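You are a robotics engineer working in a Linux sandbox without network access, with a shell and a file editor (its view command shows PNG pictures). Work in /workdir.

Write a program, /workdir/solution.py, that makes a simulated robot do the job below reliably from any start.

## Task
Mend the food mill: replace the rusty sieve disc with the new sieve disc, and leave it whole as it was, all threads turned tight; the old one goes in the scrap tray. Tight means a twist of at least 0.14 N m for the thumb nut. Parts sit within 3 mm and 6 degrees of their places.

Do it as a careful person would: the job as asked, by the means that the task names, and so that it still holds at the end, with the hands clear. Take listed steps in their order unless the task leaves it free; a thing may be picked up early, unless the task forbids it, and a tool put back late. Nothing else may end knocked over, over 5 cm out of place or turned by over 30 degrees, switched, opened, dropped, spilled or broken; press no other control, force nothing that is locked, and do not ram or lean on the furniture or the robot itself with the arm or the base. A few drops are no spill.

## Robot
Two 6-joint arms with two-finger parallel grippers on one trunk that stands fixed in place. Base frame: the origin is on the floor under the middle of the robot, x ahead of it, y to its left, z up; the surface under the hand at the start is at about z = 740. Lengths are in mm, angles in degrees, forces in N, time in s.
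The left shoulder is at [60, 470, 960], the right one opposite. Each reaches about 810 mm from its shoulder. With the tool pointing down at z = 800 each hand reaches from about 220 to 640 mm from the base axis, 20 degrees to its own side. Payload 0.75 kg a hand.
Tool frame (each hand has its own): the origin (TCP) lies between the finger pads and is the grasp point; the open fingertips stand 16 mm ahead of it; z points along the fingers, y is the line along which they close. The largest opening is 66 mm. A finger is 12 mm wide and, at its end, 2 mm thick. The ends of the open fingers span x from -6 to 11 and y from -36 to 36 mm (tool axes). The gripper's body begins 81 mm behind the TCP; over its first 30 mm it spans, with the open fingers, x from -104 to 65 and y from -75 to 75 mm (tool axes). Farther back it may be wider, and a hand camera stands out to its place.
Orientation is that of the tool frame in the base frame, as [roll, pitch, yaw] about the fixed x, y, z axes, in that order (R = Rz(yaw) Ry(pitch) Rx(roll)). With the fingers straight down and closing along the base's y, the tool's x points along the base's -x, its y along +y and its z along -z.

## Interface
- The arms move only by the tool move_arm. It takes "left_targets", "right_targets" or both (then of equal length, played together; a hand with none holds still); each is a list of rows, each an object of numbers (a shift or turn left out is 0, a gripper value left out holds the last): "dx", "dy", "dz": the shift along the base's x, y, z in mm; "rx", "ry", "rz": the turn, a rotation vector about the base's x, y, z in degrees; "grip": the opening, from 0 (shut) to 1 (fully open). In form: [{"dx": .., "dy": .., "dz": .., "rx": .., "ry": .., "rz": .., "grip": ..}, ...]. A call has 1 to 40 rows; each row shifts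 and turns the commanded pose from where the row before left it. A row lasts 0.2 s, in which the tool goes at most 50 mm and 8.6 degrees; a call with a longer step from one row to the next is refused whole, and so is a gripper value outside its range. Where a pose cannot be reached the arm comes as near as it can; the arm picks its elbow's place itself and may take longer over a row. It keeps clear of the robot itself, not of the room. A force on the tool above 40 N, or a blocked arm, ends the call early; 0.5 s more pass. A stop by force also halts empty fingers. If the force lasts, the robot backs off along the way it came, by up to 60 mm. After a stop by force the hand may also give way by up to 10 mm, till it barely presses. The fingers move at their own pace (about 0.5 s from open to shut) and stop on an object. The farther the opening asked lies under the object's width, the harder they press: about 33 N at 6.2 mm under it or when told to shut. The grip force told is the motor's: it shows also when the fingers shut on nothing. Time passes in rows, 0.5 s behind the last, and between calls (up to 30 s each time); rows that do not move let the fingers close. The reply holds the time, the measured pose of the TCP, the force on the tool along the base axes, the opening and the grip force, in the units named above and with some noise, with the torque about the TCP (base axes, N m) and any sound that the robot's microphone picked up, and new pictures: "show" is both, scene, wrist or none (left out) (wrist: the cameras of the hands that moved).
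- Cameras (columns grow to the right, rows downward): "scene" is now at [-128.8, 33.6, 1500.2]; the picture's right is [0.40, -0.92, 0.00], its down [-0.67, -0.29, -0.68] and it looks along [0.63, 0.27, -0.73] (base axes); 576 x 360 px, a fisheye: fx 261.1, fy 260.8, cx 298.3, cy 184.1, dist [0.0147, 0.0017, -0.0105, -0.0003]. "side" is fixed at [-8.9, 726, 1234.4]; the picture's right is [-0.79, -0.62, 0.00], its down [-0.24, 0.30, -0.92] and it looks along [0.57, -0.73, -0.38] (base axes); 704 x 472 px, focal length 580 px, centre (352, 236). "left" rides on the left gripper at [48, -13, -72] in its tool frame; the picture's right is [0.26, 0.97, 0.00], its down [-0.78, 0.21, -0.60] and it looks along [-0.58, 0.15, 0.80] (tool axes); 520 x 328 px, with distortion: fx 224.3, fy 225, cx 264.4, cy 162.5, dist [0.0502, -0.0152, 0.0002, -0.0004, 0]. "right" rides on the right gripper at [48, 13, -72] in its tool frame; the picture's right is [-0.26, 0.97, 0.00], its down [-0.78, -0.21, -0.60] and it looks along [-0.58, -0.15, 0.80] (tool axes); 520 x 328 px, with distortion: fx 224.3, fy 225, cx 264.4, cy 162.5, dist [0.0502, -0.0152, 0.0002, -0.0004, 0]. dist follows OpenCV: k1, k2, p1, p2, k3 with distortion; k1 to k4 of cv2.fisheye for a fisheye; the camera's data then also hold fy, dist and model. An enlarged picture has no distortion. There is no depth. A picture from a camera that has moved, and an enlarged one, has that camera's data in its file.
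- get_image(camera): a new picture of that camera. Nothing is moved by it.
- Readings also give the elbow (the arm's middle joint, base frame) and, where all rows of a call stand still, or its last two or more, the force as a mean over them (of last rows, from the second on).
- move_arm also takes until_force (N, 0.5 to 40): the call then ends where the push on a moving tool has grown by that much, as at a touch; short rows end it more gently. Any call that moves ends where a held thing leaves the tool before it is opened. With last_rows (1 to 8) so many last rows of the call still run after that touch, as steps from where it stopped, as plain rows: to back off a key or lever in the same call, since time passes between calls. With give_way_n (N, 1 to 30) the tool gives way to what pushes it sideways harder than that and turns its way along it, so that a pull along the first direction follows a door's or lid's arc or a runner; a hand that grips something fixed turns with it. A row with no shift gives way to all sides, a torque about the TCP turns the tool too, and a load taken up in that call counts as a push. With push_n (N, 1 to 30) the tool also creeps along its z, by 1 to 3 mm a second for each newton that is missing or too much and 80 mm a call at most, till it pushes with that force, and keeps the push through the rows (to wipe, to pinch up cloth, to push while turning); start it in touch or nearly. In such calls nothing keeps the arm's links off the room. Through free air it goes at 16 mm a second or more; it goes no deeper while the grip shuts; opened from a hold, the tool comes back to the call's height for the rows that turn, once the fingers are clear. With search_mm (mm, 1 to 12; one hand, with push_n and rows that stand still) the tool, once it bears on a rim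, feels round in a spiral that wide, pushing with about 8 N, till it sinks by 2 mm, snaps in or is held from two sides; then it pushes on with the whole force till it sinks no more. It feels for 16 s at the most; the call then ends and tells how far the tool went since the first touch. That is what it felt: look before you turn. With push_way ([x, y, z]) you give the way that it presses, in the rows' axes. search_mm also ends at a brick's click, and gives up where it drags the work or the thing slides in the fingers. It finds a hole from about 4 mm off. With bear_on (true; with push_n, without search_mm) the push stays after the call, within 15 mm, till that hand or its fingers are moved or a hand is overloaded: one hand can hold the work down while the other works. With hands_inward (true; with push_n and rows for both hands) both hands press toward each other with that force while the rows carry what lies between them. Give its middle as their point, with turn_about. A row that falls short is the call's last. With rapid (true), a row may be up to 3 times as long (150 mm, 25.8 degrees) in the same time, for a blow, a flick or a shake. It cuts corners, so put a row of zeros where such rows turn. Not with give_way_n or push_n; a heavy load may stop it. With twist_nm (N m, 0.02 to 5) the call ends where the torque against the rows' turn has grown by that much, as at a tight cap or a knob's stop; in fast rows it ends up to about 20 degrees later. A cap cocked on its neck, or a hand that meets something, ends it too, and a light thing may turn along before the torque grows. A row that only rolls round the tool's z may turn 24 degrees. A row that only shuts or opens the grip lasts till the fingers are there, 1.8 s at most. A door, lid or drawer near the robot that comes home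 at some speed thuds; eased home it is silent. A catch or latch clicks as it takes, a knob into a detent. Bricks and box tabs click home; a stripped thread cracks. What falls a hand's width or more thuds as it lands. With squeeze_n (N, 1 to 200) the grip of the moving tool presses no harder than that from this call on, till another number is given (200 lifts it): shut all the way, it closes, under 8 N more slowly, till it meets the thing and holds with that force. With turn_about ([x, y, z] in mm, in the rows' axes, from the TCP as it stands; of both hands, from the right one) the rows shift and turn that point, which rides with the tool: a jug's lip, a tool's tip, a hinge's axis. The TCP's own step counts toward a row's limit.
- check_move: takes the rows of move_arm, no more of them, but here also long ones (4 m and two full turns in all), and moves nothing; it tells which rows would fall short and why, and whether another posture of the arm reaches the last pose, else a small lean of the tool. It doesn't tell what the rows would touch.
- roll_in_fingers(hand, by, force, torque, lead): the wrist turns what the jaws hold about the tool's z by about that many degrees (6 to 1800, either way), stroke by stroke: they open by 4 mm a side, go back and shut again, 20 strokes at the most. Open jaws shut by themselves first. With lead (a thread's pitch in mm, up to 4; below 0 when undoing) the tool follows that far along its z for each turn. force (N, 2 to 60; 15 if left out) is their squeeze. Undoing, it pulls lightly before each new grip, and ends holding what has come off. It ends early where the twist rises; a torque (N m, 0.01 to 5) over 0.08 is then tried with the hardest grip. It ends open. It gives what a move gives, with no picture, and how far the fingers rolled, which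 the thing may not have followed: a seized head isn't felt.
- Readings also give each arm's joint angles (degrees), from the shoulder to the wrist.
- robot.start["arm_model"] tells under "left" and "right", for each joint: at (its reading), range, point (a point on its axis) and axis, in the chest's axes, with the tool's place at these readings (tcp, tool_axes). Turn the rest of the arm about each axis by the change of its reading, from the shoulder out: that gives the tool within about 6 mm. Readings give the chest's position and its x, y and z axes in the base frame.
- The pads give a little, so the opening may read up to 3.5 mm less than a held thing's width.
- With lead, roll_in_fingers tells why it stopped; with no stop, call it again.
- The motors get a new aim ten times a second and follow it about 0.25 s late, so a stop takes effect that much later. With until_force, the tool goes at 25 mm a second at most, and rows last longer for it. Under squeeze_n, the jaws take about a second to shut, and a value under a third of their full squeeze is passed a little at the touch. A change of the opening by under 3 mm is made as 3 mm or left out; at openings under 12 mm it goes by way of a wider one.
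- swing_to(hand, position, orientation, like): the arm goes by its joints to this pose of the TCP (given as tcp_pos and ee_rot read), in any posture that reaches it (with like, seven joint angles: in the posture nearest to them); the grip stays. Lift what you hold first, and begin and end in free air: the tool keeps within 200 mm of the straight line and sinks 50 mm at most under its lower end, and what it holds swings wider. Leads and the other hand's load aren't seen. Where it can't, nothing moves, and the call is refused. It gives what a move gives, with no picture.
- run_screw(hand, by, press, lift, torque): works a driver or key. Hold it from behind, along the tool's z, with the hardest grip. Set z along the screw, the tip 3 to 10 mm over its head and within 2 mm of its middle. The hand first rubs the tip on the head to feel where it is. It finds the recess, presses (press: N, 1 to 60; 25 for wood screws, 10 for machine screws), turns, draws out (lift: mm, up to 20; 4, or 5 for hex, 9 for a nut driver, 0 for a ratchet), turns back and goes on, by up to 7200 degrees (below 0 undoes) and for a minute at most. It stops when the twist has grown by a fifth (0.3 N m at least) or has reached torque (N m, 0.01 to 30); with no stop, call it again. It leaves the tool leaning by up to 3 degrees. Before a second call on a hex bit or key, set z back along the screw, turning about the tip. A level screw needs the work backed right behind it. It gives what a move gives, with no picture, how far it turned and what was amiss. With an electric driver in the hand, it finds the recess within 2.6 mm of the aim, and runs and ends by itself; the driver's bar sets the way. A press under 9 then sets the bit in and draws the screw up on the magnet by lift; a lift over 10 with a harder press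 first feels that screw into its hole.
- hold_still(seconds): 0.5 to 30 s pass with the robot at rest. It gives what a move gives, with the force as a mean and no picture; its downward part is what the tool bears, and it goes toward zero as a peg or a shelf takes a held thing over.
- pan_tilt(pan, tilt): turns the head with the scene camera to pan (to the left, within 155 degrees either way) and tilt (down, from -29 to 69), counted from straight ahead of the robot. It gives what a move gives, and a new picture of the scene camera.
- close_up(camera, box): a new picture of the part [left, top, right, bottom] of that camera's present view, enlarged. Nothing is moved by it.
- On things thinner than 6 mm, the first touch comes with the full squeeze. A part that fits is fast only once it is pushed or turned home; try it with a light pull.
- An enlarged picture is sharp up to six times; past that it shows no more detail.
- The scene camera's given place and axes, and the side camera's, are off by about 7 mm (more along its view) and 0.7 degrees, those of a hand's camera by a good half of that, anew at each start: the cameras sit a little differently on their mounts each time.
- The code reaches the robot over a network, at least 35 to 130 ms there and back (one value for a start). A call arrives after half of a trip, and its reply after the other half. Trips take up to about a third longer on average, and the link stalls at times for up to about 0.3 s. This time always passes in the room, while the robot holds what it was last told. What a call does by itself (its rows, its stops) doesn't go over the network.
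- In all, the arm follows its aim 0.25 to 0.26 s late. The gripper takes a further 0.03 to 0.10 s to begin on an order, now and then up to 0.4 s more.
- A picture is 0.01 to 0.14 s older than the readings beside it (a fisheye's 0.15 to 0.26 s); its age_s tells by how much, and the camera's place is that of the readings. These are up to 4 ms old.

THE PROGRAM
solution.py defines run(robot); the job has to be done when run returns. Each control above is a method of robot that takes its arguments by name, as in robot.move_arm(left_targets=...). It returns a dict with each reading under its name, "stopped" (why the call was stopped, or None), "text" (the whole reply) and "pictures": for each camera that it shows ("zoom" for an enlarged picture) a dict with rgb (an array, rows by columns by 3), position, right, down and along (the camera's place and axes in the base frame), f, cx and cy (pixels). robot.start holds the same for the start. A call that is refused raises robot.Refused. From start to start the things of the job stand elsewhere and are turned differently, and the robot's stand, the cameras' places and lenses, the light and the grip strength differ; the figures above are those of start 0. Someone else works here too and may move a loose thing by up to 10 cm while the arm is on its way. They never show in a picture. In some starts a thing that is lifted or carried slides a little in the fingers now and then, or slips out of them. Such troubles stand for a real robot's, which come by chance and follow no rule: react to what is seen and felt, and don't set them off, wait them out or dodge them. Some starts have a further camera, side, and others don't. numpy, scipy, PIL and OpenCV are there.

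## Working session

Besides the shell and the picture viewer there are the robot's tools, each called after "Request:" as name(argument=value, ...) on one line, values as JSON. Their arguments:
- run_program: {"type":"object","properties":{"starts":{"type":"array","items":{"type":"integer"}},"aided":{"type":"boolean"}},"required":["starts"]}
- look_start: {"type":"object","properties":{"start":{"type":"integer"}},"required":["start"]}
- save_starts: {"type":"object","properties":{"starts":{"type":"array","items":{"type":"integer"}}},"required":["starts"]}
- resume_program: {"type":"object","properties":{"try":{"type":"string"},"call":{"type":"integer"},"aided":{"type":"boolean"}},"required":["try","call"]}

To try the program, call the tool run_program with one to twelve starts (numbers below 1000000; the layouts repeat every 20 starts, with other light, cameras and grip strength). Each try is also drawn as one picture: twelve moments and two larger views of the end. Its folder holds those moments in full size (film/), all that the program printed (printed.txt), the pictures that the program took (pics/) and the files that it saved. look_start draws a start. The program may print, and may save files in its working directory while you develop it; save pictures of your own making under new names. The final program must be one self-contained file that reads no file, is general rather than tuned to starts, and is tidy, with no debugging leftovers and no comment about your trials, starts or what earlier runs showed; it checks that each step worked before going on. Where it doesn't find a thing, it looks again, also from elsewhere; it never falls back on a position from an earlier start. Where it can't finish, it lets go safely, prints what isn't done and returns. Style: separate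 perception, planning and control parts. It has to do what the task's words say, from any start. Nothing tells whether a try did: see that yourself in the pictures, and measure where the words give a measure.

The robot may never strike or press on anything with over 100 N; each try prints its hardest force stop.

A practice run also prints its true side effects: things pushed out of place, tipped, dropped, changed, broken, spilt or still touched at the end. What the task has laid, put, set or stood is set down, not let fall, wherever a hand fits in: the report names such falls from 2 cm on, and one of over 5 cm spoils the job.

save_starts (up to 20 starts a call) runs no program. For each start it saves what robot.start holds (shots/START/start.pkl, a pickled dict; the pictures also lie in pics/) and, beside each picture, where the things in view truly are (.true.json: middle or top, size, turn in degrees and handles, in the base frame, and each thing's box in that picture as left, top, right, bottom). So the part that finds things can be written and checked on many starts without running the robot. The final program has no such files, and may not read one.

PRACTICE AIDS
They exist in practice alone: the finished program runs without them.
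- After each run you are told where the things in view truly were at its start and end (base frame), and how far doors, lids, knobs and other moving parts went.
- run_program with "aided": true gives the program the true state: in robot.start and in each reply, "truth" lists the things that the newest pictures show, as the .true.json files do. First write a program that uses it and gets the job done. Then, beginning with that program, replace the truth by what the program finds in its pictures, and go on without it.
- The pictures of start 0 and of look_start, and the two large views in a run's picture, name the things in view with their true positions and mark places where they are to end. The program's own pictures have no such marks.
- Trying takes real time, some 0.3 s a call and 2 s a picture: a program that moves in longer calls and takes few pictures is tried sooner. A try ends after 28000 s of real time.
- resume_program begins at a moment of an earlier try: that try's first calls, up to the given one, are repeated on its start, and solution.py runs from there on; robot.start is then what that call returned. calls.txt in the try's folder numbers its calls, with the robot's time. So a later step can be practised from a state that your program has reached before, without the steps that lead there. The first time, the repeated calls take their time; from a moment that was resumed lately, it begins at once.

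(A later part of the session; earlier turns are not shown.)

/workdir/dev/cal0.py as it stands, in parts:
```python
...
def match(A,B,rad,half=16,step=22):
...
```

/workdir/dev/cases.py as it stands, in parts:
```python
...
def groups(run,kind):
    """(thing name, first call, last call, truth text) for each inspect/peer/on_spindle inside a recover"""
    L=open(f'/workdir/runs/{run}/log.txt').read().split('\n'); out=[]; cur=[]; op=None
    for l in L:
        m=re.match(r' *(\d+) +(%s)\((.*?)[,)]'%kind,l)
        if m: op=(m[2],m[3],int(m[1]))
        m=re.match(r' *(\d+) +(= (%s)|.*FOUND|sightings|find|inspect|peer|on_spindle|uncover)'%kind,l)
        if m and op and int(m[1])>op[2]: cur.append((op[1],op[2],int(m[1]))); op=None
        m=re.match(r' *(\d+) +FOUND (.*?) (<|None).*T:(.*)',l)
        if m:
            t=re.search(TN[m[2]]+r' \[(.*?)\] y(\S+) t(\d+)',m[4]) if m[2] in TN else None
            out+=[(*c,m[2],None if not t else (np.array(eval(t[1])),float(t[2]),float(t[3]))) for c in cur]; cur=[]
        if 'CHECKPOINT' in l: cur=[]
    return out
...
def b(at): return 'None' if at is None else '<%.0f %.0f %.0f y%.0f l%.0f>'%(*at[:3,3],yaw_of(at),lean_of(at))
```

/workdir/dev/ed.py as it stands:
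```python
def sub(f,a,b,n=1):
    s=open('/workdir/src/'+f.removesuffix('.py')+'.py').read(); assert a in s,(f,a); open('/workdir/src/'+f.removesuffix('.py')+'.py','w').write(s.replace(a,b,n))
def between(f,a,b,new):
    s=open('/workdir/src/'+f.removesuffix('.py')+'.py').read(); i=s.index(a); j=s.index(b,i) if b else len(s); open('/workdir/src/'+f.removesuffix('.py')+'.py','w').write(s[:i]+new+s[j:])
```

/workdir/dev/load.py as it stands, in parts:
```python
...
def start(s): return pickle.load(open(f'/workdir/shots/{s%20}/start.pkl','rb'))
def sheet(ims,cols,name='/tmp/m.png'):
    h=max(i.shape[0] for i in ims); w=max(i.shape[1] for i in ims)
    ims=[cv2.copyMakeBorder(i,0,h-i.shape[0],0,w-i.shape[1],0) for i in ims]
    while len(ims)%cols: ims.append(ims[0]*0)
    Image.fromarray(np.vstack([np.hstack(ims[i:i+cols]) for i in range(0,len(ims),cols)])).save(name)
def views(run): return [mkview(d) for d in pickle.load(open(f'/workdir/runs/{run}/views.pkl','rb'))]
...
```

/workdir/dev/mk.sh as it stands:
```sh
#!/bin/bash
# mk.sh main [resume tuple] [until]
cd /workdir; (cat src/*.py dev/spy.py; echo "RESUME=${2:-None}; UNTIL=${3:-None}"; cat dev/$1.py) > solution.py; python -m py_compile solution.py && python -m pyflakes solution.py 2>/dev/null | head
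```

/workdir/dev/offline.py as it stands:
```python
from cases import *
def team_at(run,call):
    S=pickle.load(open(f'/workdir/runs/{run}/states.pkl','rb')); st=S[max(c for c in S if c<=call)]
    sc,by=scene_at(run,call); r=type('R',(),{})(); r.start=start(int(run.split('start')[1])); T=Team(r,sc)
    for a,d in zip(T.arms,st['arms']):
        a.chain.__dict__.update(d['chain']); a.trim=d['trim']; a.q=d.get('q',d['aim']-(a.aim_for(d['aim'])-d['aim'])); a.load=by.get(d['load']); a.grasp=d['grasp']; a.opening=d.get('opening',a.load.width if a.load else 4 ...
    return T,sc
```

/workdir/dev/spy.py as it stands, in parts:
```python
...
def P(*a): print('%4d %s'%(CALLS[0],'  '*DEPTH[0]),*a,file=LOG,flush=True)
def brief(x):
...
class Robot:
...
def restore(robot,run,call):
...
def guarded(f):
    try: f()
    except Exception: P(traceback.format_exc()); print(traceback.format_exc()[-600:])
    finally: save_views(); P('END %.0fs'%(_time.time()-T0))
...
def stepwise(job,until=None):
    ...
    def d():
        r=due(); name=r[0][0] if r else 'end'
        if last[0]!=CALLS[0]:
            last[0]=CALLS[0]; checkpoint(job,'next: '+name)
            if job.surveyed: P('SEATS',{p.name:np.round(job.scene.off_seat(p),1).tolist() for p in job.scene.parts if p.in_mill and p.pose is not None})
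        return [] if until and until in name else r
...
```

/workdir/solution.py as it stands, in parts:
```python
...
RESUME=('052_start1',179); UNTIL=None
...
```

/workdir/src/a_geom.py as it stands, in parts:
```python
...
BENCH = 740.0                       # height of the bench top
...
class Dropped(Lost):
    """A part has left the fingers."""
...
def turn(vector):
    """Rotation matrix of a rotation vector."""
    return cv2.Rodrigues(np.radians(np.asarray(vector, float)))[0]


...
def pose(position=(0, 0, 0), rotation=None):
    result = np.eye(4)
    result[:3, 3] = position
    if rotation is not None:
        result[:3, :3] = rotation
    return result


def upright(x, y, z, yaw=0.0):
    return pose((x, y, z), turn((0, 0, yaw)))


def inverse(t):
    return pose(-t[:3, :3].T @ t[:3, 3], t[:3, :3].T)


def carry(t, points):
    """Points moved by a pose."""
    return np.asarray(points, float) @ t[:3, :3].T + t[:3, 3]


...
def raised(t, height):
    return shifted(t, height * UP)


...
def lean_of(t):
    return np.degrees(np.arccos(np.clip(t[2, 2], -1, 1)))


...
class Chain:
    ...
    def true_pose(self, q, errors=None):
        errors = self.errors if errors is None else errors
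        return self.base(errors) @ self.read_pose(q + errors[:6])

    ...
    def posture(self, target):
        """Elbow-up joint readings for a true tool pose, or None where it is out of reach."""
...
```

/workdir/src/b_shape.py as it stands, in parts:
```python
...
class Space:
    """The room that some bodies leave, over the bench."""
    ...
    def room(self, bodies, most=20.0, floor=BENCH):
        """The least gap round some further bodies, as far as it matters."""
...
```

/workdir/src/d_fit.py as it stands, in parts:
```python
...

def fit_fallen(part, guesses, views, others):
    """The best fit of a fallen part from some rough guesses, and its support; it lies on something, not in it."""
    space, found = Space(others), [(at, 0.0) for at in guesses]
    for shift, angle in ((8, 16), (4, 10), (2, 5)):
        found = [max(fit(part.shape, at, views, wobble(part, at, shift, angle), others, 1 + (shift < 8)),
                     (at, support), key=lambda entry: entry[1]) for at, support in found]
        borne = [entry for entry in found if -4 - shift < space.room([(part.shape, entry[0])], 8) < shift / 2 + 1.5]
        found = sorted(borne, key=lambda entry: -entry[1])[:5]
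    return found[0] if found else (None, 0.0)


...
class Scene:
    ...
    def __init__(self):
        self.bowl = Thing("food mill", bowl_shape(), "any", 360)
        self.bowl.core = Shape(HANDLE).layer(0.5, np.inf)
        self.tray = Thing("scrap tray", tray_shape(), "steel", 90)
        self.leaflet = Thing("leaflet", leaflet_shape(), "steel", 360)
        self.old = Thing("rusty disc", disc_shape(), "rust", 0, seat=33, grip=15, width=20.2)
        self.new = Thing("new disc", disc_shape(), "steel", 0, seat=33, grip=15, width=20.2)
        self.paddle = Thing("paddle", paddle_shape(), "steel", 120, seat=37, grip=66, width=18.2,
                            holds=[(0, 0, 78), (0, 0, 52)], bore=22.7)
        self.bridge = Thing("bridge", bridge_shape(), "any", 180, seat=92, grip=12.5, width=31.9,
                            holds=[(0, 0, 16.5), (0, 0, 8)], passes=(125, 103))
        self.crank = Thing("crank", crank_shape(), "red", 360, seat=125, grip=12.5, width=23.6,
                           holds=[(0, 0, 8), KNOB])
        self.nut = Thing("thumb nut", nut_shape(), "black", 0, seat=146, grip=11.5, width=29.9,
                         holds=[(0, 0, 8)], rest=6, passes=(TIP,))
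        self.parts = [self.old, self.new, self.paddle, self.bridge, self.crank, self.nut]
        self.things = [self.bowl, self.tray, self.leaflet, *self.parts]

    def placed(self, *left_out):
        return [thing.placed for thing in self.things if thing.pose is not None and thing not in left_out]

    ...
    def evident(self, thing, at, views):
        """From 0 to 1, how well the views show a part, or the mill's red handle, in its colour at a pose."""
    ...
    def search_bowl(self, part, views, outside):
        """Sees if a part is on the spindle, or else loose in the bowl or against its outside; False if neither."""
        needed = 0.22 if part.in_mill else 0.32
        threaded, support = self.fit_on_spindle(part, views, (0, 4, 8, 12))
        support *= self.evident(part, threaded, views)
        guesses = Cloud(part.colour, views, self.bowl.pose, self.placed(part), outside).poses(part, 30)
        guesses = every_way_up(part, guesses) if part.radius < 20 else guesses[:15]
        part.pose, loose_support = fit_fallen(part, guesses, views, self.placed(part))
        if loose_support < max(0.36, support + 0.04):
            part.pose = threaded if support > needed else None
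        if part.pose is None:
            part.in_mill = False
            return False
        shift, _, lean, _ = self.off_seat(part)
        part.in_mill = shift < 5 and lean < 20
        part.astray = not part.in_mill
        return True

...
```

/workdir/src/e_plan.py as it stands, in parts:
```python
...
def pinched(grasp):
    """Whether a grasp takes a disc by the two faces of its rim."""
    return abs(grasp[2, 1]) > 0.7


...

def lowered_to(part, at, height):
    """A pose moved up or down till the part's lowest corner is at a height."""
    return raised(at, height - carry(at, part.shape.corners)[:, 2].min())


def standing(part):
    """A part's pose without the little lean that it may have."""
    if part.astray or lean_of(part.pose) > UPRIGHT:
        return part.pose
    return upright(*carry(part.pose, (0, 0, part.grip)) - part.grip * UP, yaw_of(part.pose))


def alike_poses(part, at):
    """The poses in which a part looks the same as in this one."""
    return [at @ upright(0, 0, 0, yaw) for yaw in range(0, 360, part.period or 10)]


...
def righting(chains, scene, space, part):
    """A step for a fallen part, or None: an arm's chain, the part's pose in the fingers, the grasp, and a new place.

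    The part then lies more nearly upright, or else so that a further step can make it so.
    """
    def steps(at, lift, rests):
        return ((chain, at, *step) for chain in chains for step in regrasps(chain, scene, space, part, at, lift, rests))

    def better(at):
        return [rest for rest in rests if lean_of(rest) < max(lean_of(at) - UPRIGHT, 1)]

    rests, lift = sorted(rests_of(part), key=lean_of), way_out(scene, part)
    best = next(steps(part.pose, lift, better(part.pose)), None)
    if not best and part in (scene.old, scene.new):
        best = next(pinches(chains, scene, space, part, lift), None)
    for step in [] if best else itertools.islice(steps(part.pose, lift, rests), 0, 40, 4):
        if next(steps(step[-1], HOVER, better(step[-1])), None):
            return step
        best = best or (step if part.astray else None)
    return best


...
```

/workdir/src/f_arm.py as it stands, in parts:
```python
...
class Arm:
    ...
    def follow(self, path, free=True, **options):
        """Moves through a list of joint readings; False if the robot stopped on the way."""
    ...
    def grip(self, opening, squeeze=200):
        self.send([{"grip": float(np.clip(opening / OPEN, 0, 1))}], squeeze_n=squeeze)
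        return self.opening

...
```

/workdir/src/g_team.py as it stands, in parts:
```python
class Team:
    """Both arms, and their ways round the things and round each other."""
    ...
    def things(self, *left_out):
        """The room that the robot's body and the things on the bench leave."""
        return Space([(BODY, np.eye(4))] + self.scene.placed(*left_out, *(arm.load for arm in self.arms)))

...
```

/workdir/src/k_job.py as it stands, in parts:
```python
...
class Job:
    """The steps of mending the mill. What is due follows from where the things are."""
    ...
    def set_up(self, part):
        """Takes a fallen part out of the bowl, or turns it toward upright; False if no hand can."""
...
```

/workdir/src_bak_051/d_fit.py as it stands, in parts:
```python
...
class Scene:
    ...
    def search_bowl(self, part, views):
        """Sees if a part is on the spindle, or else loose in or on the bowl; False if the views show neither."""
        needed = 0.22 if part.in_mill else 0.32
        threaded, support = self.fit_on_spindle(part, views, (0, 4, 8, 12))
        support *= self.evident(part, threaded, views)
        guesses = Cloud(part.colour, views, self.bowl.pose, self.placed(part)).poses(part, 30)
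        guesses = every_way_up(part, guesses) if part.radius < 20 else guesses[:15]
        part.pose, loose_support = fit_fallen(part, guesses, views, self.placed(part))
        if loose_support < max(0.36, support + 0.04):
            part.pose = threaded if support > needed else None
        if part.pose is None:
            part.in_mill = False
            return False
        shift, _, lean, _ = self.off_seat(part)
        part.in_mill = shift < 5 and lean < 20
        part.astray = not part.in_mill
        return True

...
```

View /tmp/m.png

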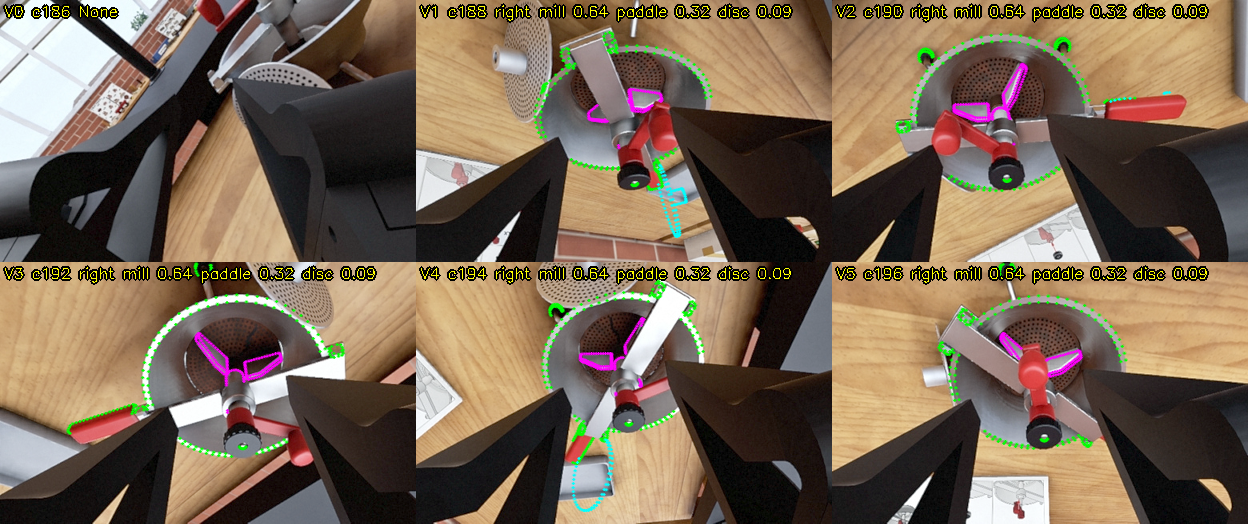

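```bash
cd /workdir; cp src_bak_051/d_fit.py src_bak_051/h_eyes.py src/; cd dev; cat > e1.py <<'EOF'
from ed import *
sub('e_plan','''def lowered_to(part, at, height):
    """A pose moved up or down till the part's lowest corner is at a height."""
    return raised(at, height - carry(at, part.shape.corners)[:, 2].min())


''','')
sub('d_fit','''def fit_fallen(''','''def lowered_to(part, at, height):
    """A pose moved up or down till the part's lowest corner is at a height."""
    return raised(at, height - carry(at, part.shape.corners)[:, 2].min())


def propped(disc, bowl):
    """Poses in which a disc stands on its rim and leans on the bowl's outside, hub out or in."""
    space, poses = Space([bowl.placed]), []
    for azimuth, lean in itertools.product(range(0, 360, 8), (72, 252)):
        tries = (lowered_to(disc, bowl.pose @ upright(0, 0, 0, azimuth) @ pose((far, 0, 0), turn((0, lean, 0))), BENCH)
                 for far in range(102, 135, 3))
        poses += itertools.islice((at for at in tries if space.room([(disc.shape, at)], 3, 0) > -1), 1)
    return poses


def fit_fallen(''')
sub('d_fit','''        if loose_support < max(0.36, support + 0.04):''','''        if part in self.discs and max(support, loose_support) < 0.36:
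            part.pose, loose_support = fit_fallen(part, propped(part, self.bowl), views, self.placed(part))
        if loose_support < max(0.36, support + 0.04):''')
sub('d_fit','''or else loose in or on the bowl; False if the views show neither.''','''or else loose in or at the bowl; False if the views show neither.''')
sub('d_fit','''        self.parts = [self.old, self.new, self.paddle''','''        self.discs = [self.old, self.new]
        self.parts = [*self.discs, self.paddle''')
sub('e_plan','part in (scene.old, scene.new)','part in scene.discs')
EOF
python e1.py; cat > t_out.py <<'EOF'
from offline import *
for run,call,ids in (('053_start1',999,[1,2,3,4]),('052_start1',180,[73,74,75,76])):
    T,sc=team_at(run,call); V=views(run); vs=[V[i] for i in ids]
    part=sc.new; part.pose=None; t0=time.time()
    print(sc.search_bowl(part,vs),b(part.pose),time.time()-t0,len(propped(part,sc.bowl)))
    print(fit_fallen(part,propped(part,sc.bowl),vs,sc.placed(part))[1])
    if part.pose is None: continue
    plan=righting([a.chain for a in T.arms],sc,T.things(part),part)
    if plan:
        ch,at,g,pl=plan
        print('  arm',[a.side for a in T.arms if a.chain is ch],b(at),pinched(g),'tool z',(at@g)[:3,2].round(2),'q',ch.posture(at@g).round(),'place',b(pl),'q',ch.posture(pl@g).round())
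# false alarms
for run in sorted(glob.glob('/workdir/runs/052_start[0236]')+glob.glob('/workdir/runs/049_start8[0368]')):
    run=run.split('/')[-1]; G=[g for g in groups(run,'peer') if 'disc' in g[0]]
    if not G: continue
    V=views(run)
    for g in G[:3]:
        T,sc=team_at(run,g[1]); part=sc.new if 'new' in g[0] else sc.old; part.pose=None
        vs=[v for v in V if g[1]<v.call<=g[2]][:4]
        at,s=fit_fallen(part,propped(part,sc.bowl),vs,sc.placed(part)); print(run,g[:3],g[4],len(vs),b(at),round(s,2))
EOF
python t_out.py
```

```text
True <384 -140 789 y-74 l73> 9.19980502128601 82
0.5503114840262676
  arm ['right'] <384 -140 789 y-74 l73> False tool z [ 0.    0.37 -0.93] q [ 36.  27. 108.  34.  36.  94.] place <398 -240 740 y-26 l0> q [ 58.  38. 118. -74.  53. 148.]
True <384 -141 789 y-82 l74> 8.33249044418335 82
0.5497950278284263
  arm ['right'] <384 -141 789 y-82 l74> False tool z [-0.03  0.37 -0.93] q [ 35.  28. 106.  35.  39.  95.] place <398 -240 740 y-26 l0> q [ 58.  38. 118. -74.  53. 148.]
049_start80 ('rusty disc', 350, 358) (array([450, -77, 820]), -162.0, 106.0) 4 <561 -35 786 y-156 l113> 0.43
049_start80 ('rusty disc', 364, 372) (array([450, -77, 820]), -162.0, 106.0) 4 <552 -26 786 y-148 l111> 0.43
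049_start80 ('rusty disc', 377, 385) (array([450, -77, 820]), -162.0, 106.0) 4 <552 -25 787 y-148 l112> 0.45
049_start83 ('rusty disc', 314, 327) (array([307, 101, 753]), -145.0, 180.0) 4 <441 -89 790 y-153 l105> 0.3
049_start86 ('rusty disc', 349, 357) (array([ 373, -146,  786]), -62.0, 0.0) 4 None 0.0
049_start88 ('rusty disc', 363, 372) (array([ 369, -160,  786]), -86.0, 0.0) 4 None 0.0
052_start6 ('new disc', 162, 172) (array([ 500, -159,  753]), 13.0, 0.0) 4 None 0.0
```

```bash
cd /workdir/dev; cat > e1.py <<'EOF'
from ed import *
sub('d_fit','''            part.pose, loose_support = fit_fallen(part, propped(part, self.bowl), views, self.placed(part))
''','''            guesses = [at for at in propped(part, self.bowl) if self.evident(part, at, views) > 0.7]
            part.pose, loose_support = fit_fallen(part, guesses, views, self.placed(part))
            loose_support *= loose_support and self.evident(part, part.pose, views)
''')
EOF
python e1.py; python - <<'EOF'
s=open('t_out.py').read()
s=s.replace("    print(fit_fallen(part,propped(part,sc.bowl),vs,sc.placed(part))[1])\n","")
s=s.replace("at,s=fit_fallen(part,propped(part,sc.bowl),vs,sc.placed(part)); print(","gs=[a for a in propped(part,sc.bowl) if sc.evident(part,a,vs)>.7]; at,s=fit_fallen(part,gs,vs,sc.placed(part)); s*=s and sc.evident(part,at,vs); print(len(gs),")
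s=s.replace("glob.glob('/workdir/runs/049_start8[0368]')","glob.glob('/workdir/runs/049_start8[0368]')+glob.glob('/workdir/runs/04[07]_start*')")
open('t_out.py','w').write(s)
EOF
python t_out.py
```

```text
True <384 -140 789 y-74 l73> 11.778218269348145 82
  arm ['right'] <384 -140 789 y-74 l73> False tool z [ 0.    0.37 -0.93] q [ 36.  27. 108.  34.  36.  94.] place <398 -240 740 y-26 l0> q [ 58.  38. 118. -74.  53. 148.]
True <384 -141 789 y-82 l74> 10.377659320831299 82
  arm ['right'] <384 -141 789 y-82 l74> False tool z [-0.03  0.37 -0.93] q [ 35.  28. 106.  35.  39.  95.] place <398 -240 740 y-26 l0> q [ 58.  38. 118. -74.  53. 148.]
0 049_start80 ('rusty disc', 350, 358) (array([450, -77, 820]), -162.0, 106.0) 4 None 0.0
0 049_start80 ('rusty disc', 364, 372) (array([450, -77, 820]), -162.0, 106.0) 4 None 0.0
0 049_start80 ('rusty disc', 377, 385) (array([450, -77, 820]), -162.0, 106.0) 4 None 0.0
0 049_start83 ('rusty disc', 314, 327) (array([307, 101, 753]), -145.0, 180.0) 4 None 0.0
0 049_start86 ('rusty disc', 349, 357) (array([ 373, -146,  786]), -62.0, 0.0) 4 None 0.0
0 049_start88 ('rusty disc', 363, 372) (array([ 369, -160,  786]), -86.0, 0.0) 4 None 0.0
17 052_start6 ('new disc', 162, 172) (array([ 500, -159,  753]), 13.0, 0.0) 4 None 0.0
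```

```bash
cd /workdir; cat > dev/m_inj2.py <<'EOF'
def run(robot):
    robot=Robot(robot); job=JOB[0]=restore(robot,*RESUME[:2]) if RESUME else Job(robot)
    rng=np.random.default_rng(int(abs(robot.start['left_tcp_pos'][0])*10)+SEED); left={p.name:COUNT for p in job.scene.parts if any(k in p.name for k in WHICH)}
    job.MOST_STEPS=150
    _go=Team.go
    def go(self,arm,path):
        part=arm.load
        if part and path and left.get(part.name) and not pinched(arm.grasp) and lean_of(part.pose)<10:
            r=[np.linalg.norm((arm.chain.true_pose(q)@inverse(arm.grasp)-job.scene.bowl.pose)[:2,3]) for q in path]
            near=[i for i,x in enumerate(r) if 12<x<140]
            if near:
                left[part.name]-=1; k=rng.choice(near)+1
                arm.follow(path[:k])
                P('INJECT',part.name,brief(part.pose),'r%d'%r[k-1])
                arm.load=None; arm.grip(part.width+8); robot.hold_still(seconds=1.5); arm.grip(0)
                raise Dropped(part)
        _go(self,arm,path)
    Team.go=go
    guarded(lambda: stepwise(job,UNTIL))
SEED=0; COUNT=3; WHICH=('disc',)
EOF
bash dev/mk.sh m_inj2 None "'put on the paddle'"
cat > dev/inj.py <<'EOF'
import sys,glob,re
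for f in sorted(glob.glob('/workdir/runs/%s_*/log.txt'%sys.argv[1])):
    print('==',f.split('/')[3]); last=None
    for l in open(f):
        m=re.match(r' *(\d+) +(INJECT .*|FOUND .*|!! .*|FAILED.*|STOP.*|set_up.*)',l)
        if not m: continue
        t=m[2]
        if t.startswith('!!'):
            if last==m[1] or 'Dropped' in t and injected: last=m[1]; continue
            last=m[1]; t=t.replace(' is not where it was','')
        injected=t.startswith('INJECT')
        if injected: t='\n   INJ '+t.split()[1]+' '+t.split()[-1]
        if t.startswith('FOUND'):
            a=re.match(r'FOUND (\w+).*?(l[\d.]+>|None).*astray (\w+) in_mill (\w+)',t); tr=re.findall(r'(\w+) \[.*?\] y\S+ t(\d+)',t.split('T:')[-1])
            key={'rusty':'rusty','new':'disc','thumb':'nut','food':'bowl'}.get(a[1],a[1])
            t='%s %s%s%s t%s'%(a[1],a[2].strip('>').split('.')[0],' astray'*(a[3]=='True'),' on'*(a[4]=='True'),dict(tr).get(key))
        if t.startswith('set_up'): t='up'
        print('%s:%s;'%(m[1],t[:70]) if not injected else t+':',end=' ')
    print()
EOF
```

```text
(no output)
```

Request:
run_program(starts=[20,22,24,30,31,32,33,34], aided=true)

```text
start 20: the program ran to its end; ended at 1371 s after 590 calls; force stops 0; side effects: fm sieve was dropped, not set down; fm sieve old was dropped, not set down; picture: runs/054_start20/film.png
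truly, at the start (base frame, mm): food mill bowl middle [439.0, -46.0, 821.0], turned -48.0 degrees; sieve disc middle [534.0, -342.0, 753.0], turned 177.0 degrees; mill paddle middle [475.0, -92.0, 821.0], turned -48.0 degrees; mill bridge middle [467.0, -84.0, 843.0], turned -48.0 degrees; mill crank middle [468.0, -112.0, 883.0], turned -88.0 degrees; thumb nut middle [467.0, -84.0, 894.0], turned -48.0 degrees; rusty sieve disc middle [467.0, -84.0, 786.0], turned -48.0 degrees; scrap tray top [525.0, 295.0, 744.0], turned -90.0 degrees; scrap tray middle [525.0, 295.0, 752.0], turned -90.0 degrees; leaflet middle [734.0, 58.0, 873.0], turned -93.0 degrees
truly, at the end (base frame, mm): food mill bowl middle [440.0, -48.0, 821.0], turned -50.0 degrees; sieve disc middle [527.0, -161.0, 856.0], turned 45.0 degrees; mill paddle middle [378.0, -393.0, 784.0], turned -125.0 degrees; mill bridge middle [322.0, -222.0, 751.0], turned -76.0 degrees; mill crank middle [455.0, -498.0, 759.0], turned 166.0 degrees; thumb nut middle [444.0, -264.0, 748.0], turned -146.0 degrees; rusty sieve disc middle [526.0, 293.0, 757.0], turned 61.0 degrees; scrap tray top [525.0, 295.0, 744.0], turned -90.0 degrees; scrap tray middle [525.0, 295.0, 752.0], turned -90.0 degrees
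FAILED the new disc has fallen so that it can't be taken ['find the new disc', 'take the new disc out of the bowl', 'put on the new disc', 'put on the paddle', 'put on the bridge', 'put on the crank', 'put on the thumb nut', 'turn the thumb nut tight', 'check the mill']

start 22: the program ran to its end; ended at 859 s after 379 calls; force stops 0; side effects: fm sieve old was dropped, not set down; picture: runs/054_start22/film.png
truly, at the start (base frame, mm): food mill bowl middle [430.0, -99.0, 821.0], turned -128.0 degrees; sieve disc middle [537.0, -382.0, 753.0], turned 34.0 degrees; mill paddle middle [391.0, -142.0, 821.0], turned -128.0 degrees; mill bridge middle [398.0, -133.0, 843.0], turned -128.0 degrees; mill crank middle [370.0, -139.0, 883.0], turned -168.0 degrees; thumb nut middle [398.0, -133.0, 894.0], turned -128.0 degrees; rusty sieve disc middle [398.0, -133.0, 786.0], turned -128.0 degrees; scrap tray top [525.0, 245.0, 744.0], turned -90.0 degrees; scrap tray middle [525.0, 245.0, 752.0], turned -90.0 degrees
truly, at the end (base frame, mm): food mill bowl middle [429.0, -100.0, 821.0], turned -128.0 degrees; sieve disc middle [537.0, -382.0, 753.0], turned 34.0 degrees; mill paddle middle [281.0, -297.0, 784.0], turned 118.0 degrees; mill bridge middle [403.0, -469.0, 751.0], turned 119.0 degrees; mill crank middle [305.0, 43.0, 759.0], turned 36.0 degrees; thumb nut middle [403.0, -327.0, 748.0], turned -35.0 degrees; rusty sieve disc middle [403.0, 21.0, 753.0], turned -109.0 degrees; scrap tray top [525.0, 245.0, 744.0], turned -90.0 degrees; scrap tray middle [525.0, 245.0, 752.0], turned -90.0 degrees
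FAILED the rusty disc has fallen so that it can't be set up ['put the rusty disc in the scrap tray', 'put on the new disc', 'put on the paddle', 'put on the bridge', 'put on the crank', 'put on the thumb nut', 'turn the thumb nut tight', 'check the mill']

start 24: the program ran to its end; ended at 1756 s after 722 calls; force stops 0; side effects: none; picture: runs/054_start24/film.png
truly, at the start (base frame, mm): food mill bowl middle [365.0, 0.0, 821.0], turned -65.0 degrees; sieve disc middle [475.0, -279.0, 753.0], turned -96.0 degrees; mill paddle middle [386.0, -54.0, 821.0], turned -65.0 degrees; mill bridge middle [381.0, -43.0, 843.0], turned -65.0 degrees; mill crank middle [374.0, -71.0, 883.0], turned -105.0 degrees; thumb nut middle [381.0, -43.0, 894.0], turned -65.0 degrees; rusty sieve disc middle [381.0, -43.0, 786.0], turned -65.0 degrees; scrap tray top [425.0, 295.0, 744.0], turned -90.0 degrees; scrap tray middle [425.0, 295.0, 752.0], turned -90.0 degrees; leaflet middle [645.0, 78.0, 873.0], turned -91.0 degrees
truly, at the end (base frame, mm): food mill bowl middle [365.0, -3.0, 821.0], turned -67.0 degrees; sieve disc middle [387.0, -64.0, 818.0], turned -149.0 degrees; mill paddle middle [282.0, -196.0, 784.0], turned -134.0 degrees; mill bridge middle [486.0, -454.0, 751.0], turned -178.0 degrees; mill crank middle [312.0, -336.0, 759.0], turned -85.0 degrees; thumb nut middle [371.0, -211.0, 748.0], turned 152.0 degrees; rusty sieve disc middle [425.0, 292.0, 757.0], turned -142.0 degrees; scrap tray top [425.0, 297.0, 744.0], turned -90.0 degrees; scrap tray middle [425.0, 297.0, 752.0], turned -90.0 degrees
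FAILED the new disc is nowhere to be seen ['find the new disc', 'put on the new disc', 'put on the paddle', 'put on the bridge', 'put on the crank', 'put on the thumb nut', 'turn the thumb nut tight', 'check the mill']

start 30: the program ran to its end; ended at 807 s after 382 calls; force stops 0; side effects: none; picture: runs/054_start30/film.png
truly, at the start (base frame, mm): food mill bowl middle [419.0, -95.0, 821.0], turned -130.0 degrees; sieve disc middle [506.0, -428.0, 753.0], turned -37.0 degrees; mill paddle middle [379.0, -137.0, 821.0], turned -130.0 degrees; mill bridge middle [386.0, -128.0, 843.0], turned -130.0 degrees; mill crank middle [358.0, -133.0, 883.0], turned -169.0 degrees; thumb nut middle [386.0, -128.0, 894.0], turned -130.0 degrees; rusty sieve disc middle [386.0, -128.0, 786.0], turned -130.0 degrees; scrap tray top [525.0, 195.0, 744.0], turned -90.0 degrees; scrap tray middle [525.0, 195.0, 752.0], turned -90.0 degrees
truly, at the end (base frame, mm): food mill bowl middle [417.0, -97.0, 821.0], turned -130.0 degrees; sieve disc middle [433.0, -190.0, 845.0], turned -28.0 degrees; mill paddle middle [360.0, -417.0, 784.0], turned 119.0 degrees; mill bridge middle [543.0, -268.0, 751.0], turned 114.0 degrees; mill crank middle [285.0, -304.0, 759.0], turned 139.0 degrees; thumb nut middle [423.0, -305.0, 748.0], turned 70.0 degrees; rusty sieve disc middle [528.0, 192.0, 757.0], turned -2.0 degrees; scrap tray top [527.0, 195.0, 744.0], turned -89.0 degrees; scrap tray middle [527.0, 195.0, 752.0], turned -89.0 degrees
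DONE {'rusty disc': 1, 'new disc': 1}

start 31: the program ran to its end; ended at 1039 s after 448 calls; force stops 0; side effects: none; picture: runs/054_start31/film.png
truly, at the start (base frame, mm): food mill bowl middle [352.0, -76.0, 821.0], turned -41.0 degrees; sieve disc middle [503.0, -418.0, 753.0], turned 37.0 degrees; mill paddle middle [394.0, -117.0, 821.0], turned -41.0 degrees; mill bridge middle [385.0, -110.0, 843.0], turned -41.0 degrees; mill crank middle [389.0, -138.0, 883.0], turned -81.0 degrees; thumb nut middle [385.0, -110.0, 894.0], turned -41.0 degrees; rusty sieve disc middle [385.0, -110.0, 786.0], turned -41.0 degrees; scrap tray top [525.0, 195.0, 744.0], turned -90.0 degrees; scrap tray middle [525.0, 195.0, 752.0], turned -90.0 degrees
truly, at the end (base frame, mm): food mill bowl middle [353.0, -79.0, 821.0], turned -41.0 degrees; sieve disc middle [385.0, -147.0, 818.0], turned 66.0 degrees; mill paddle middle [348.0, -468.0, 784.0], turned -79.0 degrees; mill bridge middle [284.0, -278.0, 751.0], turned 85.0 degrees; mill crank middle [525.0, -275.0, 759.0], turned -133.0 degrees; thumb nut middle [404.0, -294.0, 748.0], turned 68.0 degrees; rusty sieve disc middle [527.0, 193.0, 757.0], turned -148.0 degrees; scrap tray top [525.0, 195.0, 744.0], turned -90.0 degrees; scrap tray middle [525.0, 195.0, 752.0], turned -90.0 degrees
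FAILED the new disc has fallen so that it can't be taken ['find the new disc', 'take the new disc out of the bowl', 'put on the new disc', 'put on the paddle', 'put on the bridge', 'put on the crank', 'put on the thumb nut', 'turn the thumb nut tight', 'check the mill']

start 32: the program ran to its end; ended at 926 s after 422 calls; force stops 0; side effects: none; picture: runs/054_start32/film.png
truly, at the start (base frame, mm): food mill bowl middle [342.0, -88.0, 821.0], turned -76.0 degrees; sieve disc middle [408.0, -370.0, 753.0], turned 19.0 degrees; mill paddle middle [352.0, -145.0, 821.0], turned -76.0 degrees; mill bridge middle [349.0, -134.0, 843.0], turned -76.0 degrees; mill crank middle [337.0, -159.0, 883.0], turned -116.0 degrees; thumb nut middle [349.0, -134.0, 894.0], turned -76.0 degrees; rusty sieve disc middle [349.0, -134.0, 786.0], turned -76.0 degrees; scrap tray top [425.0, 195.0, 744.0], turned -90.0 degrees; scrap tray middle [425.0, 195.0, 752.0], turned -90.0 degrees
truly, at the end (base frame, mm): food mill bowl middle [343.0, -89.0, 821.0], turned -76.0 degrees; sieve disc middle [441.0, -255.0, 753.0], turned 62.0 degrees; mill paddle middle [503.0, -272.0, 784.0], turned -130.0 degrees; mill bridge middle [319.0, -507.0, 751.0], turned 125.0 degrees; mill crank middle [466.0, -505.0, 759.0], turned 122.0 degrees; thumb nut middle [301.0, -305.0, 748.0], turned 54.0 degrees; rusty sieve disc middle [426.0, 193.0, 757.0], turned -161.0 degrees; scrap tray top [425.0, 195.0, 744.0], turned -90.0 degrees; scrap tray middle [425.0, 195.0, 752.0], turned -90.0 degrees
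DONE {'rusty disc': 2, 'new disc': 1}

start 33: the program ran to its end; ended at 759 s after 331 calls; force stops 0; side effects: fm sieve old was dropped, not set down; picture: runs/054_start33/film.png
truly, at the start (base frame, mm): food mill bowl middle [421.0, -58.0, 821.0], turned -93.0 degrees; sieve disc middle [334.0, -361.0, 753.0], turned -35.0 degrees; mill paddle middle [414.0, -116.0, 821.0], turned -93.0 degrees; mill bridge middle [415.0, -104.0, 843.0], turned -93.0 degrees; mill crank middle [395.0, -125.0, 883.0], turned -133.0 degrees; thumb nut middle [415.0, -104.0, 894.0], turned -93.0 degrees; rusty sieve disc middle [415.0, -104.0, 786.0], turned -93.0 degrees; scrap tray top [425.0, 195.0, 744.0], turned -90.0 degrees; scrap tray middle [425.0, 195.0, 752.0], turned -90.0 degrees; leaflet middle [676.0, -83.0, 873.0], turned -88.0 degrees
truly, at the end (base frame, mm): food mill bowl middle [421.0, -59.0, 821.0], turned -93.0 degrees; sieve disc middle [334.0, -361.0, 753.0], turned -35.0 degrees; mill paddle middle [590.0, -420.0, 784.0], turned -164.0 degrees; mill bridge middle [422.0, -538.0, 751.0], turned -150.0 degrees; mill crank middle [463.0, -415.0, 759.0], turned 131.0 degrees; thumb nut middle [439.0, -295.0, 748.0], turned 101.0 degrees; rusty sieve disc middle [305.0, 51.0, 753.0], turned 116.0 degrees; scrap tray top [425.0, 195.0, 744.0], turned -90.0 degrees; scrap tray middle [425.0, 195.0, 752.0], turned -90.0 degrees
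FAILED the rusty disc has fallen so that it can't be set up ['put the rusty disc in the scrap tray', 'put on the new disc', 'put on the paddle', 'put on the bridge', 'put on the crank', 'put on the thumb nut', 'turn the thumb nut tight', 'check the mill']

start 34: the program ran to its end; ended at 1292 s after 512 calls; force stops 0; side effects: fm sieve old was dropped, not set down; picture: runs/054_start34/film.png
truly, at the start (base frame, mm): food mill bowl middle [437.0, -36.0, 821.0], turned -104.0 degrees; sieve disc middle [412.0, -328.0, 753.0], turned -178.0 degrees; mill paddle middle [419.0, -91.0, 821.0], turned -104.0 degrees; mill bridge middle [422.0, -80.0, 843.0], turned -104.0 degrees; mill crank middle [399.0, -97.0, 883.0], turned -143.0 degrees; thumb nut middle [422.0, -80.0, 894.0], turned -104.0 degrees; rusty sieve disc middle [422.0, -80.0, 786.0], turned -104.0 degrees; scrap tray top [475.0, 245.0, 744.0], turned -90.0 degrees; scrap tray middle [475.0, 245.0, 752.0], turned -90.0 degrees; leaflet middle [714.0, -39.0, 873.0], turned -99.0 degrees
truly, at the end (base frame, mm): food mill bowl middle [435.0, -39.0, 821.0], turned -105.0 degrees; sieve disc middle [412.0, -328.0, 753.0], turned -178.0 degrees; mill paddle middle [297.0, -244.0, 784.0], turned -101.0 degrees; mill bridge middle [581.0, -372.0, 751.0], turned -172.0 degrees; mill crank middle [462.0, -456.0, 759.0], turned 138.0 degrees; thumb nut middle [478.0, -232.0, 748.0], turned -132.0 degrees; rusty sieve disc middle [491.0, 22.0, 793.0], turned -85.0 degrees; scrap tray top [475.0, 245.0, 744.0], turned -90.0 degrees; scrap tray middle [475.0, 245.0, 752.0], turned -90.0 degrees
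FAILED the rusty disc is nowhere to be seen ['find the rusty disc', 'put the rusty disc in the scrap tray', 'put on the new disc', 'put on the paddle', 'put on the bridge', 'put on the crank', 'put on the thumb nut', 'turn the thumb nut tight', 'check the mill']
```

```bash
cd /workdir/dev; python inj.py 054
```

```text
== 054_start20

   INJ rusty r123: 342:rusty l0 t0; 
   INJ new r111: 415:new l177 t180; 415:up; 
   INJ new r95: 476:new l107 astray t0; 476:up; 476:!! rescue Trouble [the new disc has fallen so that it can't be taken]; 481:food l0 t0; 562:!! recover Trouble [the new disc is nowhere to be seen]; 568:food l0 t0; 576:new l107 astray t0; 576:up; 576:!! rescue Trouble [the new disc has fallen so that it can't be taken]; 581:food l0 t0; 589:new l107 astray t0; 589:up; 589:!! rescue Trouble [the new disc has fallen so that it can't be taken]; 589:FAILED the new disc has fallen so that it can't be taken; 
== 054_start22
210:STOP move_arm stopped in row 5 (right hand): the held thing left the t; 210:!! lift Dropped [the crank]; 222:crank l89 astray t89; 222:up; 
   INJ rusty r127: 363:rusty l180 t180; 363:up; 363:!! take Trouble [the rusty disc has fallen so that it can't be set up]; 368:food l0 t0; 368:up; 368:!! take Trouble [the rusty disc has fallen so that it can't be set up]; 373:food l0 t0; 373:up; 373:!! take Trouble [the rusty disc has fallen so that it can't be set up]; 378:food l0 t0; 378:up; 378:!! take Trouble [the rusty disc has fallen so that it can't be set up]; 378:FAILED the rusty disc has fallen so that it can't be set up; 
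== 054_start24

   INJ rusty r78: 356:rusty l20 t20; 356:up; 
   INJ new r63: 503:!! recover Trouble [the new disc is nowhere to be seen]; 509:food l0 t0; 570:!! recover Trouble [the new disc is nowhere to be seen]; 576:food l0 t0; 645:!! recover Trouble [the new disc is nowhere to be seen]; 651:food l0 t0; 720:!! recover Trouble [the new disc is nowhere to be seen]; 720:FAILED the new disc is nowhere to be seen; 
== 054_start30

   INJ rusty r116: 326:rusty l0 t0; 
   INJ new r77: 380:new l0 on t0; 
== 054_start31

   INJ rusty r36: 319:rusty l132 astray t133; 319:up; 319:!! rescue Trouble [the rusty disc has fallen so that it can't be taken; 324:food l0 t0; 332:rusty l132 astray t133; 332:up; 
   INJ new r28: 420:new l139 astray t43; 420:up; 420:!! rescue Trouble [the new disc has fallen so that it can't be taken]; 426:food l0 t0; 434:new l139 astray t43; 434:up; 434:!! rescue Trouble [the new disc has fallen so that it can't be taken]; 439:food l0 t0; 447:new l138 astray t43; 447:up; 447:!! rescue Trouble [the new disc has fallen so that it can't be taken]; 447:FAILED the new disc has fallen so that it can't be taken; 
== 054_start32

   INJ rusty r127: 331:rusty l0 t0; 
   INJ rusty r130: 364:rusty l0 t0; 
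   INJ new r103: 419:new l0 on t180; 
== 054_start33

   INJ rusty r103: 315:rusty l180 t180; 315:up; 315:!! take Trouble [the rusty disc has fallen so that it can't be set up]; 320:food l0 t0; 320:up; 320:!! take Trouble [the rusty disc has fallen so that it can't be set up]; 325:food l0 t0; 325:up; 325:!! take Trouble [the rusty disc has fallen so that it can't be set up]; 330:food l0 t0; 330:up; 330:!! take Trouble [the rusty disc has fallen so that it can't be set up]; 330:FAILED the rusty disc has fallen so that it can't be set up; 
== 054_start34

   INJ rusty r117: 348:!! recover Trouble [the rusty disc is nowhere to be seen]; 354:food l0 t0; 403:!! recover Trouble [the rusty disc is nowhere to be seen]; 409:food l0 t0; 459:!! recover Trouble [the rusty disc is nowhere to be seen]; 465:food l0 t0; 510:!! recover Trouble [the rusty disc is nowhere to be seen]; 510:FAILED the rusty disc is nowhere to be seen; 
```

```bash
cd /workdir; for d in 032_start2 034_start0 034_start12 040_start46 041_start49 047_start67 047_start70 047_start89 054_start22; do echo == $d; grep -B2 -A1 "left the tool" runs/$d/log.txt | grep -v "!!" | cut -c1-150; grep -m2 FOUND runs/$d/log.txt | cut -c1-200 | sed 's/astray.*T:/T:/'; done 2>&1 | head -90
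```

```text
== 032_start2
 328        settle(right, <532.7 -373.6 768.8 y-110.0 l154.0>) -> 0.86 [-0.37 -0.35 -0.18 -0.18 -0.02  0.01]
 329        grip(right, 0) -> 19.70 F[0.3 0.1 0. ]
 332          STOP move_arm stopped in row 8 (right hand): the held thing left the tool; the commanded pose is now the measured one
== 034_start0
== 034_start12
 226    lay_aside(right, [ 343.02 -328.12  740.  ])
 226      put_down(right, <478.0 -520.0 740.0 y123.2 l0.0>)
 227        STOP move_arm stopped in row 19 (right hand): the held thing left the tool; the commanded pose is now the measured one
--
 336        settle(left, <439.4 46.4 768.9 y103.5 l154.0>) -> 0.98 [ 0.1  -0.58  0.02 -0.    0.03  0.  ]
 337        grip(left, 0) -> 19.80 F[ 1.8 -1.5 -0.1]
 340          STOP move_arm stopped in row 7 (left hand): the held thing left the tool; the commanded pose is now the measured one
== 040_start46
 453        settle(right, <496.7 -0.6 763.3 y-132.9 l154.0>) -> 0.60 [-0.15 -0.33  0.07  0.12 -0.19  0.04]
 454        grip(right, 0) -> 20.00 F[-3.2 -2.3  1. ]
 457          STOP move_arm stopped in row 8 (right hand): the held thing left the tool; the commanded pose is now the measured one
--
 654        settle(right, <498.2 0.2 763.6 y-132.9 l154.0>) -> 0.33 [ 0.16 -0.12 -0.33  0.03 -0.06 -0.08]
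 655        grip(right, 0) -> 18.80 F[0.  0.5 0.4]
 658          STOP move_arm stopped in row 8 (right hand): the held thing left the tool; the commanded pose is now the measured one
--
 931        settle(right, <496.7 -0.4 762.9 y-133.0 l154.0>) -> 0.86 [-0.21 -0.47 -0.71 -0.01 -0.02  0.04]
 932        grip(right, 0) -> 18.60 F[-1.1 -2.8 -0.7]
 934          STOP move_arm stopped in row 6 (right hand): the held thing left the tool; the commanded pose is now the measured one
 470  FOUND new disc <501.3 5.8 739.6 y17.3 l0.0> mid [501.34   5.77 752.73] T: bowl [354, -103, 821] y-61.0 t0; disc [503, 9, 753] y-124.0 t0; rusty [428, 193, 757] y129.0
 671  FOUND new disc <497.9 3.0 739.4 y17.2 l0.0> mid [497.89   3.04 752.52] T: bowl [354, -103, 821] y-61.0 t0; disc [500, 6, 753] y-110.0 t0; rusty [428, 193, 757] y129.0
== 041_start49
 610    = take right  T: bowl [401, 47, 821] y-102.0 t0; bridge [585, -270, 794] y-140.0 t0
 610    thread_on(right)
 611      STOP move_arm stopped in row 10 (right hand): the held thing left the tool; the commanded pose is now the measured one
 270  FOUND thumb nut <388.9 -3.5 891.6 y-100.9 l1.0> mid [388.82  -3.38 899.42] T: bowl [402, 48, 821] y-102.0 t0; nut [388, 3, 900] y-173.0 t0
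 625  FOUND bridge <595.1 -296.4 740.0 y-132.2 l0.0> mid [ 595.12 -296.35  751.  ] T: bowl [401, 47, 821] y-102.0 t0; bridge [598, -287, 751] y-131.0 t0
== 047_start67
 318        settle(left, <296.2 40.2 763.3 y175.3 l154.0>) -> 0.33 [ 0.19  0.04 -0.49 -0.01 -0.13 -0.15]
 319        grip(left, 0) -> 20.00 F[ 0.7 -1.   0. ]
 321          STOP move_arm stopped in row 9 (left hand): the held thing left the tool; the commanded pose is now the measured one
 334  FOUND rusty disc <300.0 41.8 739.3 y175.7 l0.0> mid [300.03  41.77 752.42] T: bowl [381, -92, 821] y-103.0 t0; rusty [313, 33, 753] y-179.0 t0
== 047_start70
 329    = take left  T: bowl [416, -97, 821] y-129.0 t0; disc [506, -428, 753] y-37.0 t0; rusty [308, 57, 799] y179.0 t0
 329    put_down(left, <515.2 203.7 744.0 y100.8 l0.0>, scrap tray)
 330      STOP move_arm stopped in row 8 (left hand): the held thing left the tool; the commanded pose is now the measured one
 343  FOUND rusty disc <300.0 61.5 738.3 y159.7 l0.0> mid [300.03  61.55 751.41] T: bowl [416, -97, 821] y-129.0 t0; rusty [308, 55, 753] y-172.0 t0
== 047_start89
 462        settle(right, <419.2 -219.7 763.3 y120.0 l154.0>) -> 0.93 [-0.3   0.34  1.4   0.13  0.17 -0.21]
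 463        grip(right, 0) -> 19.50 F[ 0.4 -0.8  0.4]
 465          STOP move_arm stopped in row 8 (right hand): the held thing left the tool; the commanded pose is now the measured one
 479  FOUND new disc <420.7 -222.9 738.5 y0.1 l0.0> mid [ 420.66 -222.91  751.65] T: bowl [396, 53, 821] y-92.0 t0; disc [423, -216, 753] y-172.0 t0; rusty [431, 294, 757] 
== 054_start22
 205        settle(right, <385.6 -125.0 885.1 y-165.1 l154.0>) -> 0.41 [ 0.09  0.23 -0.18  0.08  0.09 -0.1 ]
 206        grip(right, 0) -> 22.90 F[1.3 1.1 0. ]
 210          STOP move_arm stopped in row 5 (right hand): the held thing left the tool; the commanded pose is now the measured one
 222  FOUND crank <374.0 -119.1 842.7 y124.4 l89.4> mid [ 356.54 -110.86  814.92] T: bowl [429, -99, 821] y-128.0 t0; crank [365, -120, 815] y171.0 t89
 363  FOUND rusty disc <392.2 31.2 766.0 y180.0 l180.0> mid [392.22  31.23 752.85] T: bowl [429, -100, 821] y-128.0 t0; rusty [403, 21, 753] y-109.0 t180
```

```bash
cd /workdir/dev; cat > t_show.py <<'EOF'
from offline import *
import sys
ims=[]
for run,call in (('054_start20',476),('054_start24',503),('054_start30',380),('054_start31',420),('054_start32',419),('054_start34',348)):
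    G=[g for g in groups(run,'peer') if g[2]<=call]
    L=open(f'/workdir/runs/{run}/log.txt').read()
    ids=[eval(m[2].replace('V','')) for m in re.finditer(r' *(\d+) +search_bowl\(.*?, (\[.*?\])',L) if int(m[1])<=call][-1]
    print(run,ids)
    V=views(run)
    ims+=[cv2.resize(V[i].rgb,None,fx=.7,fy=.7,interpolation=cv2.INTER_AREA) for i in ids]
sheet(ims,4)
EOF
python t_show.py
```

```text
054_start20 [102, 103, 104, 105]
054_start24 [95, 96, 97, 98]
054_start30 [84, 85, 86, 87]
054_start31 [90, 91, 92, 93]
054_start32 [97, 98, 99, 100]
054_start34 [64, 65, 66, 67]
```

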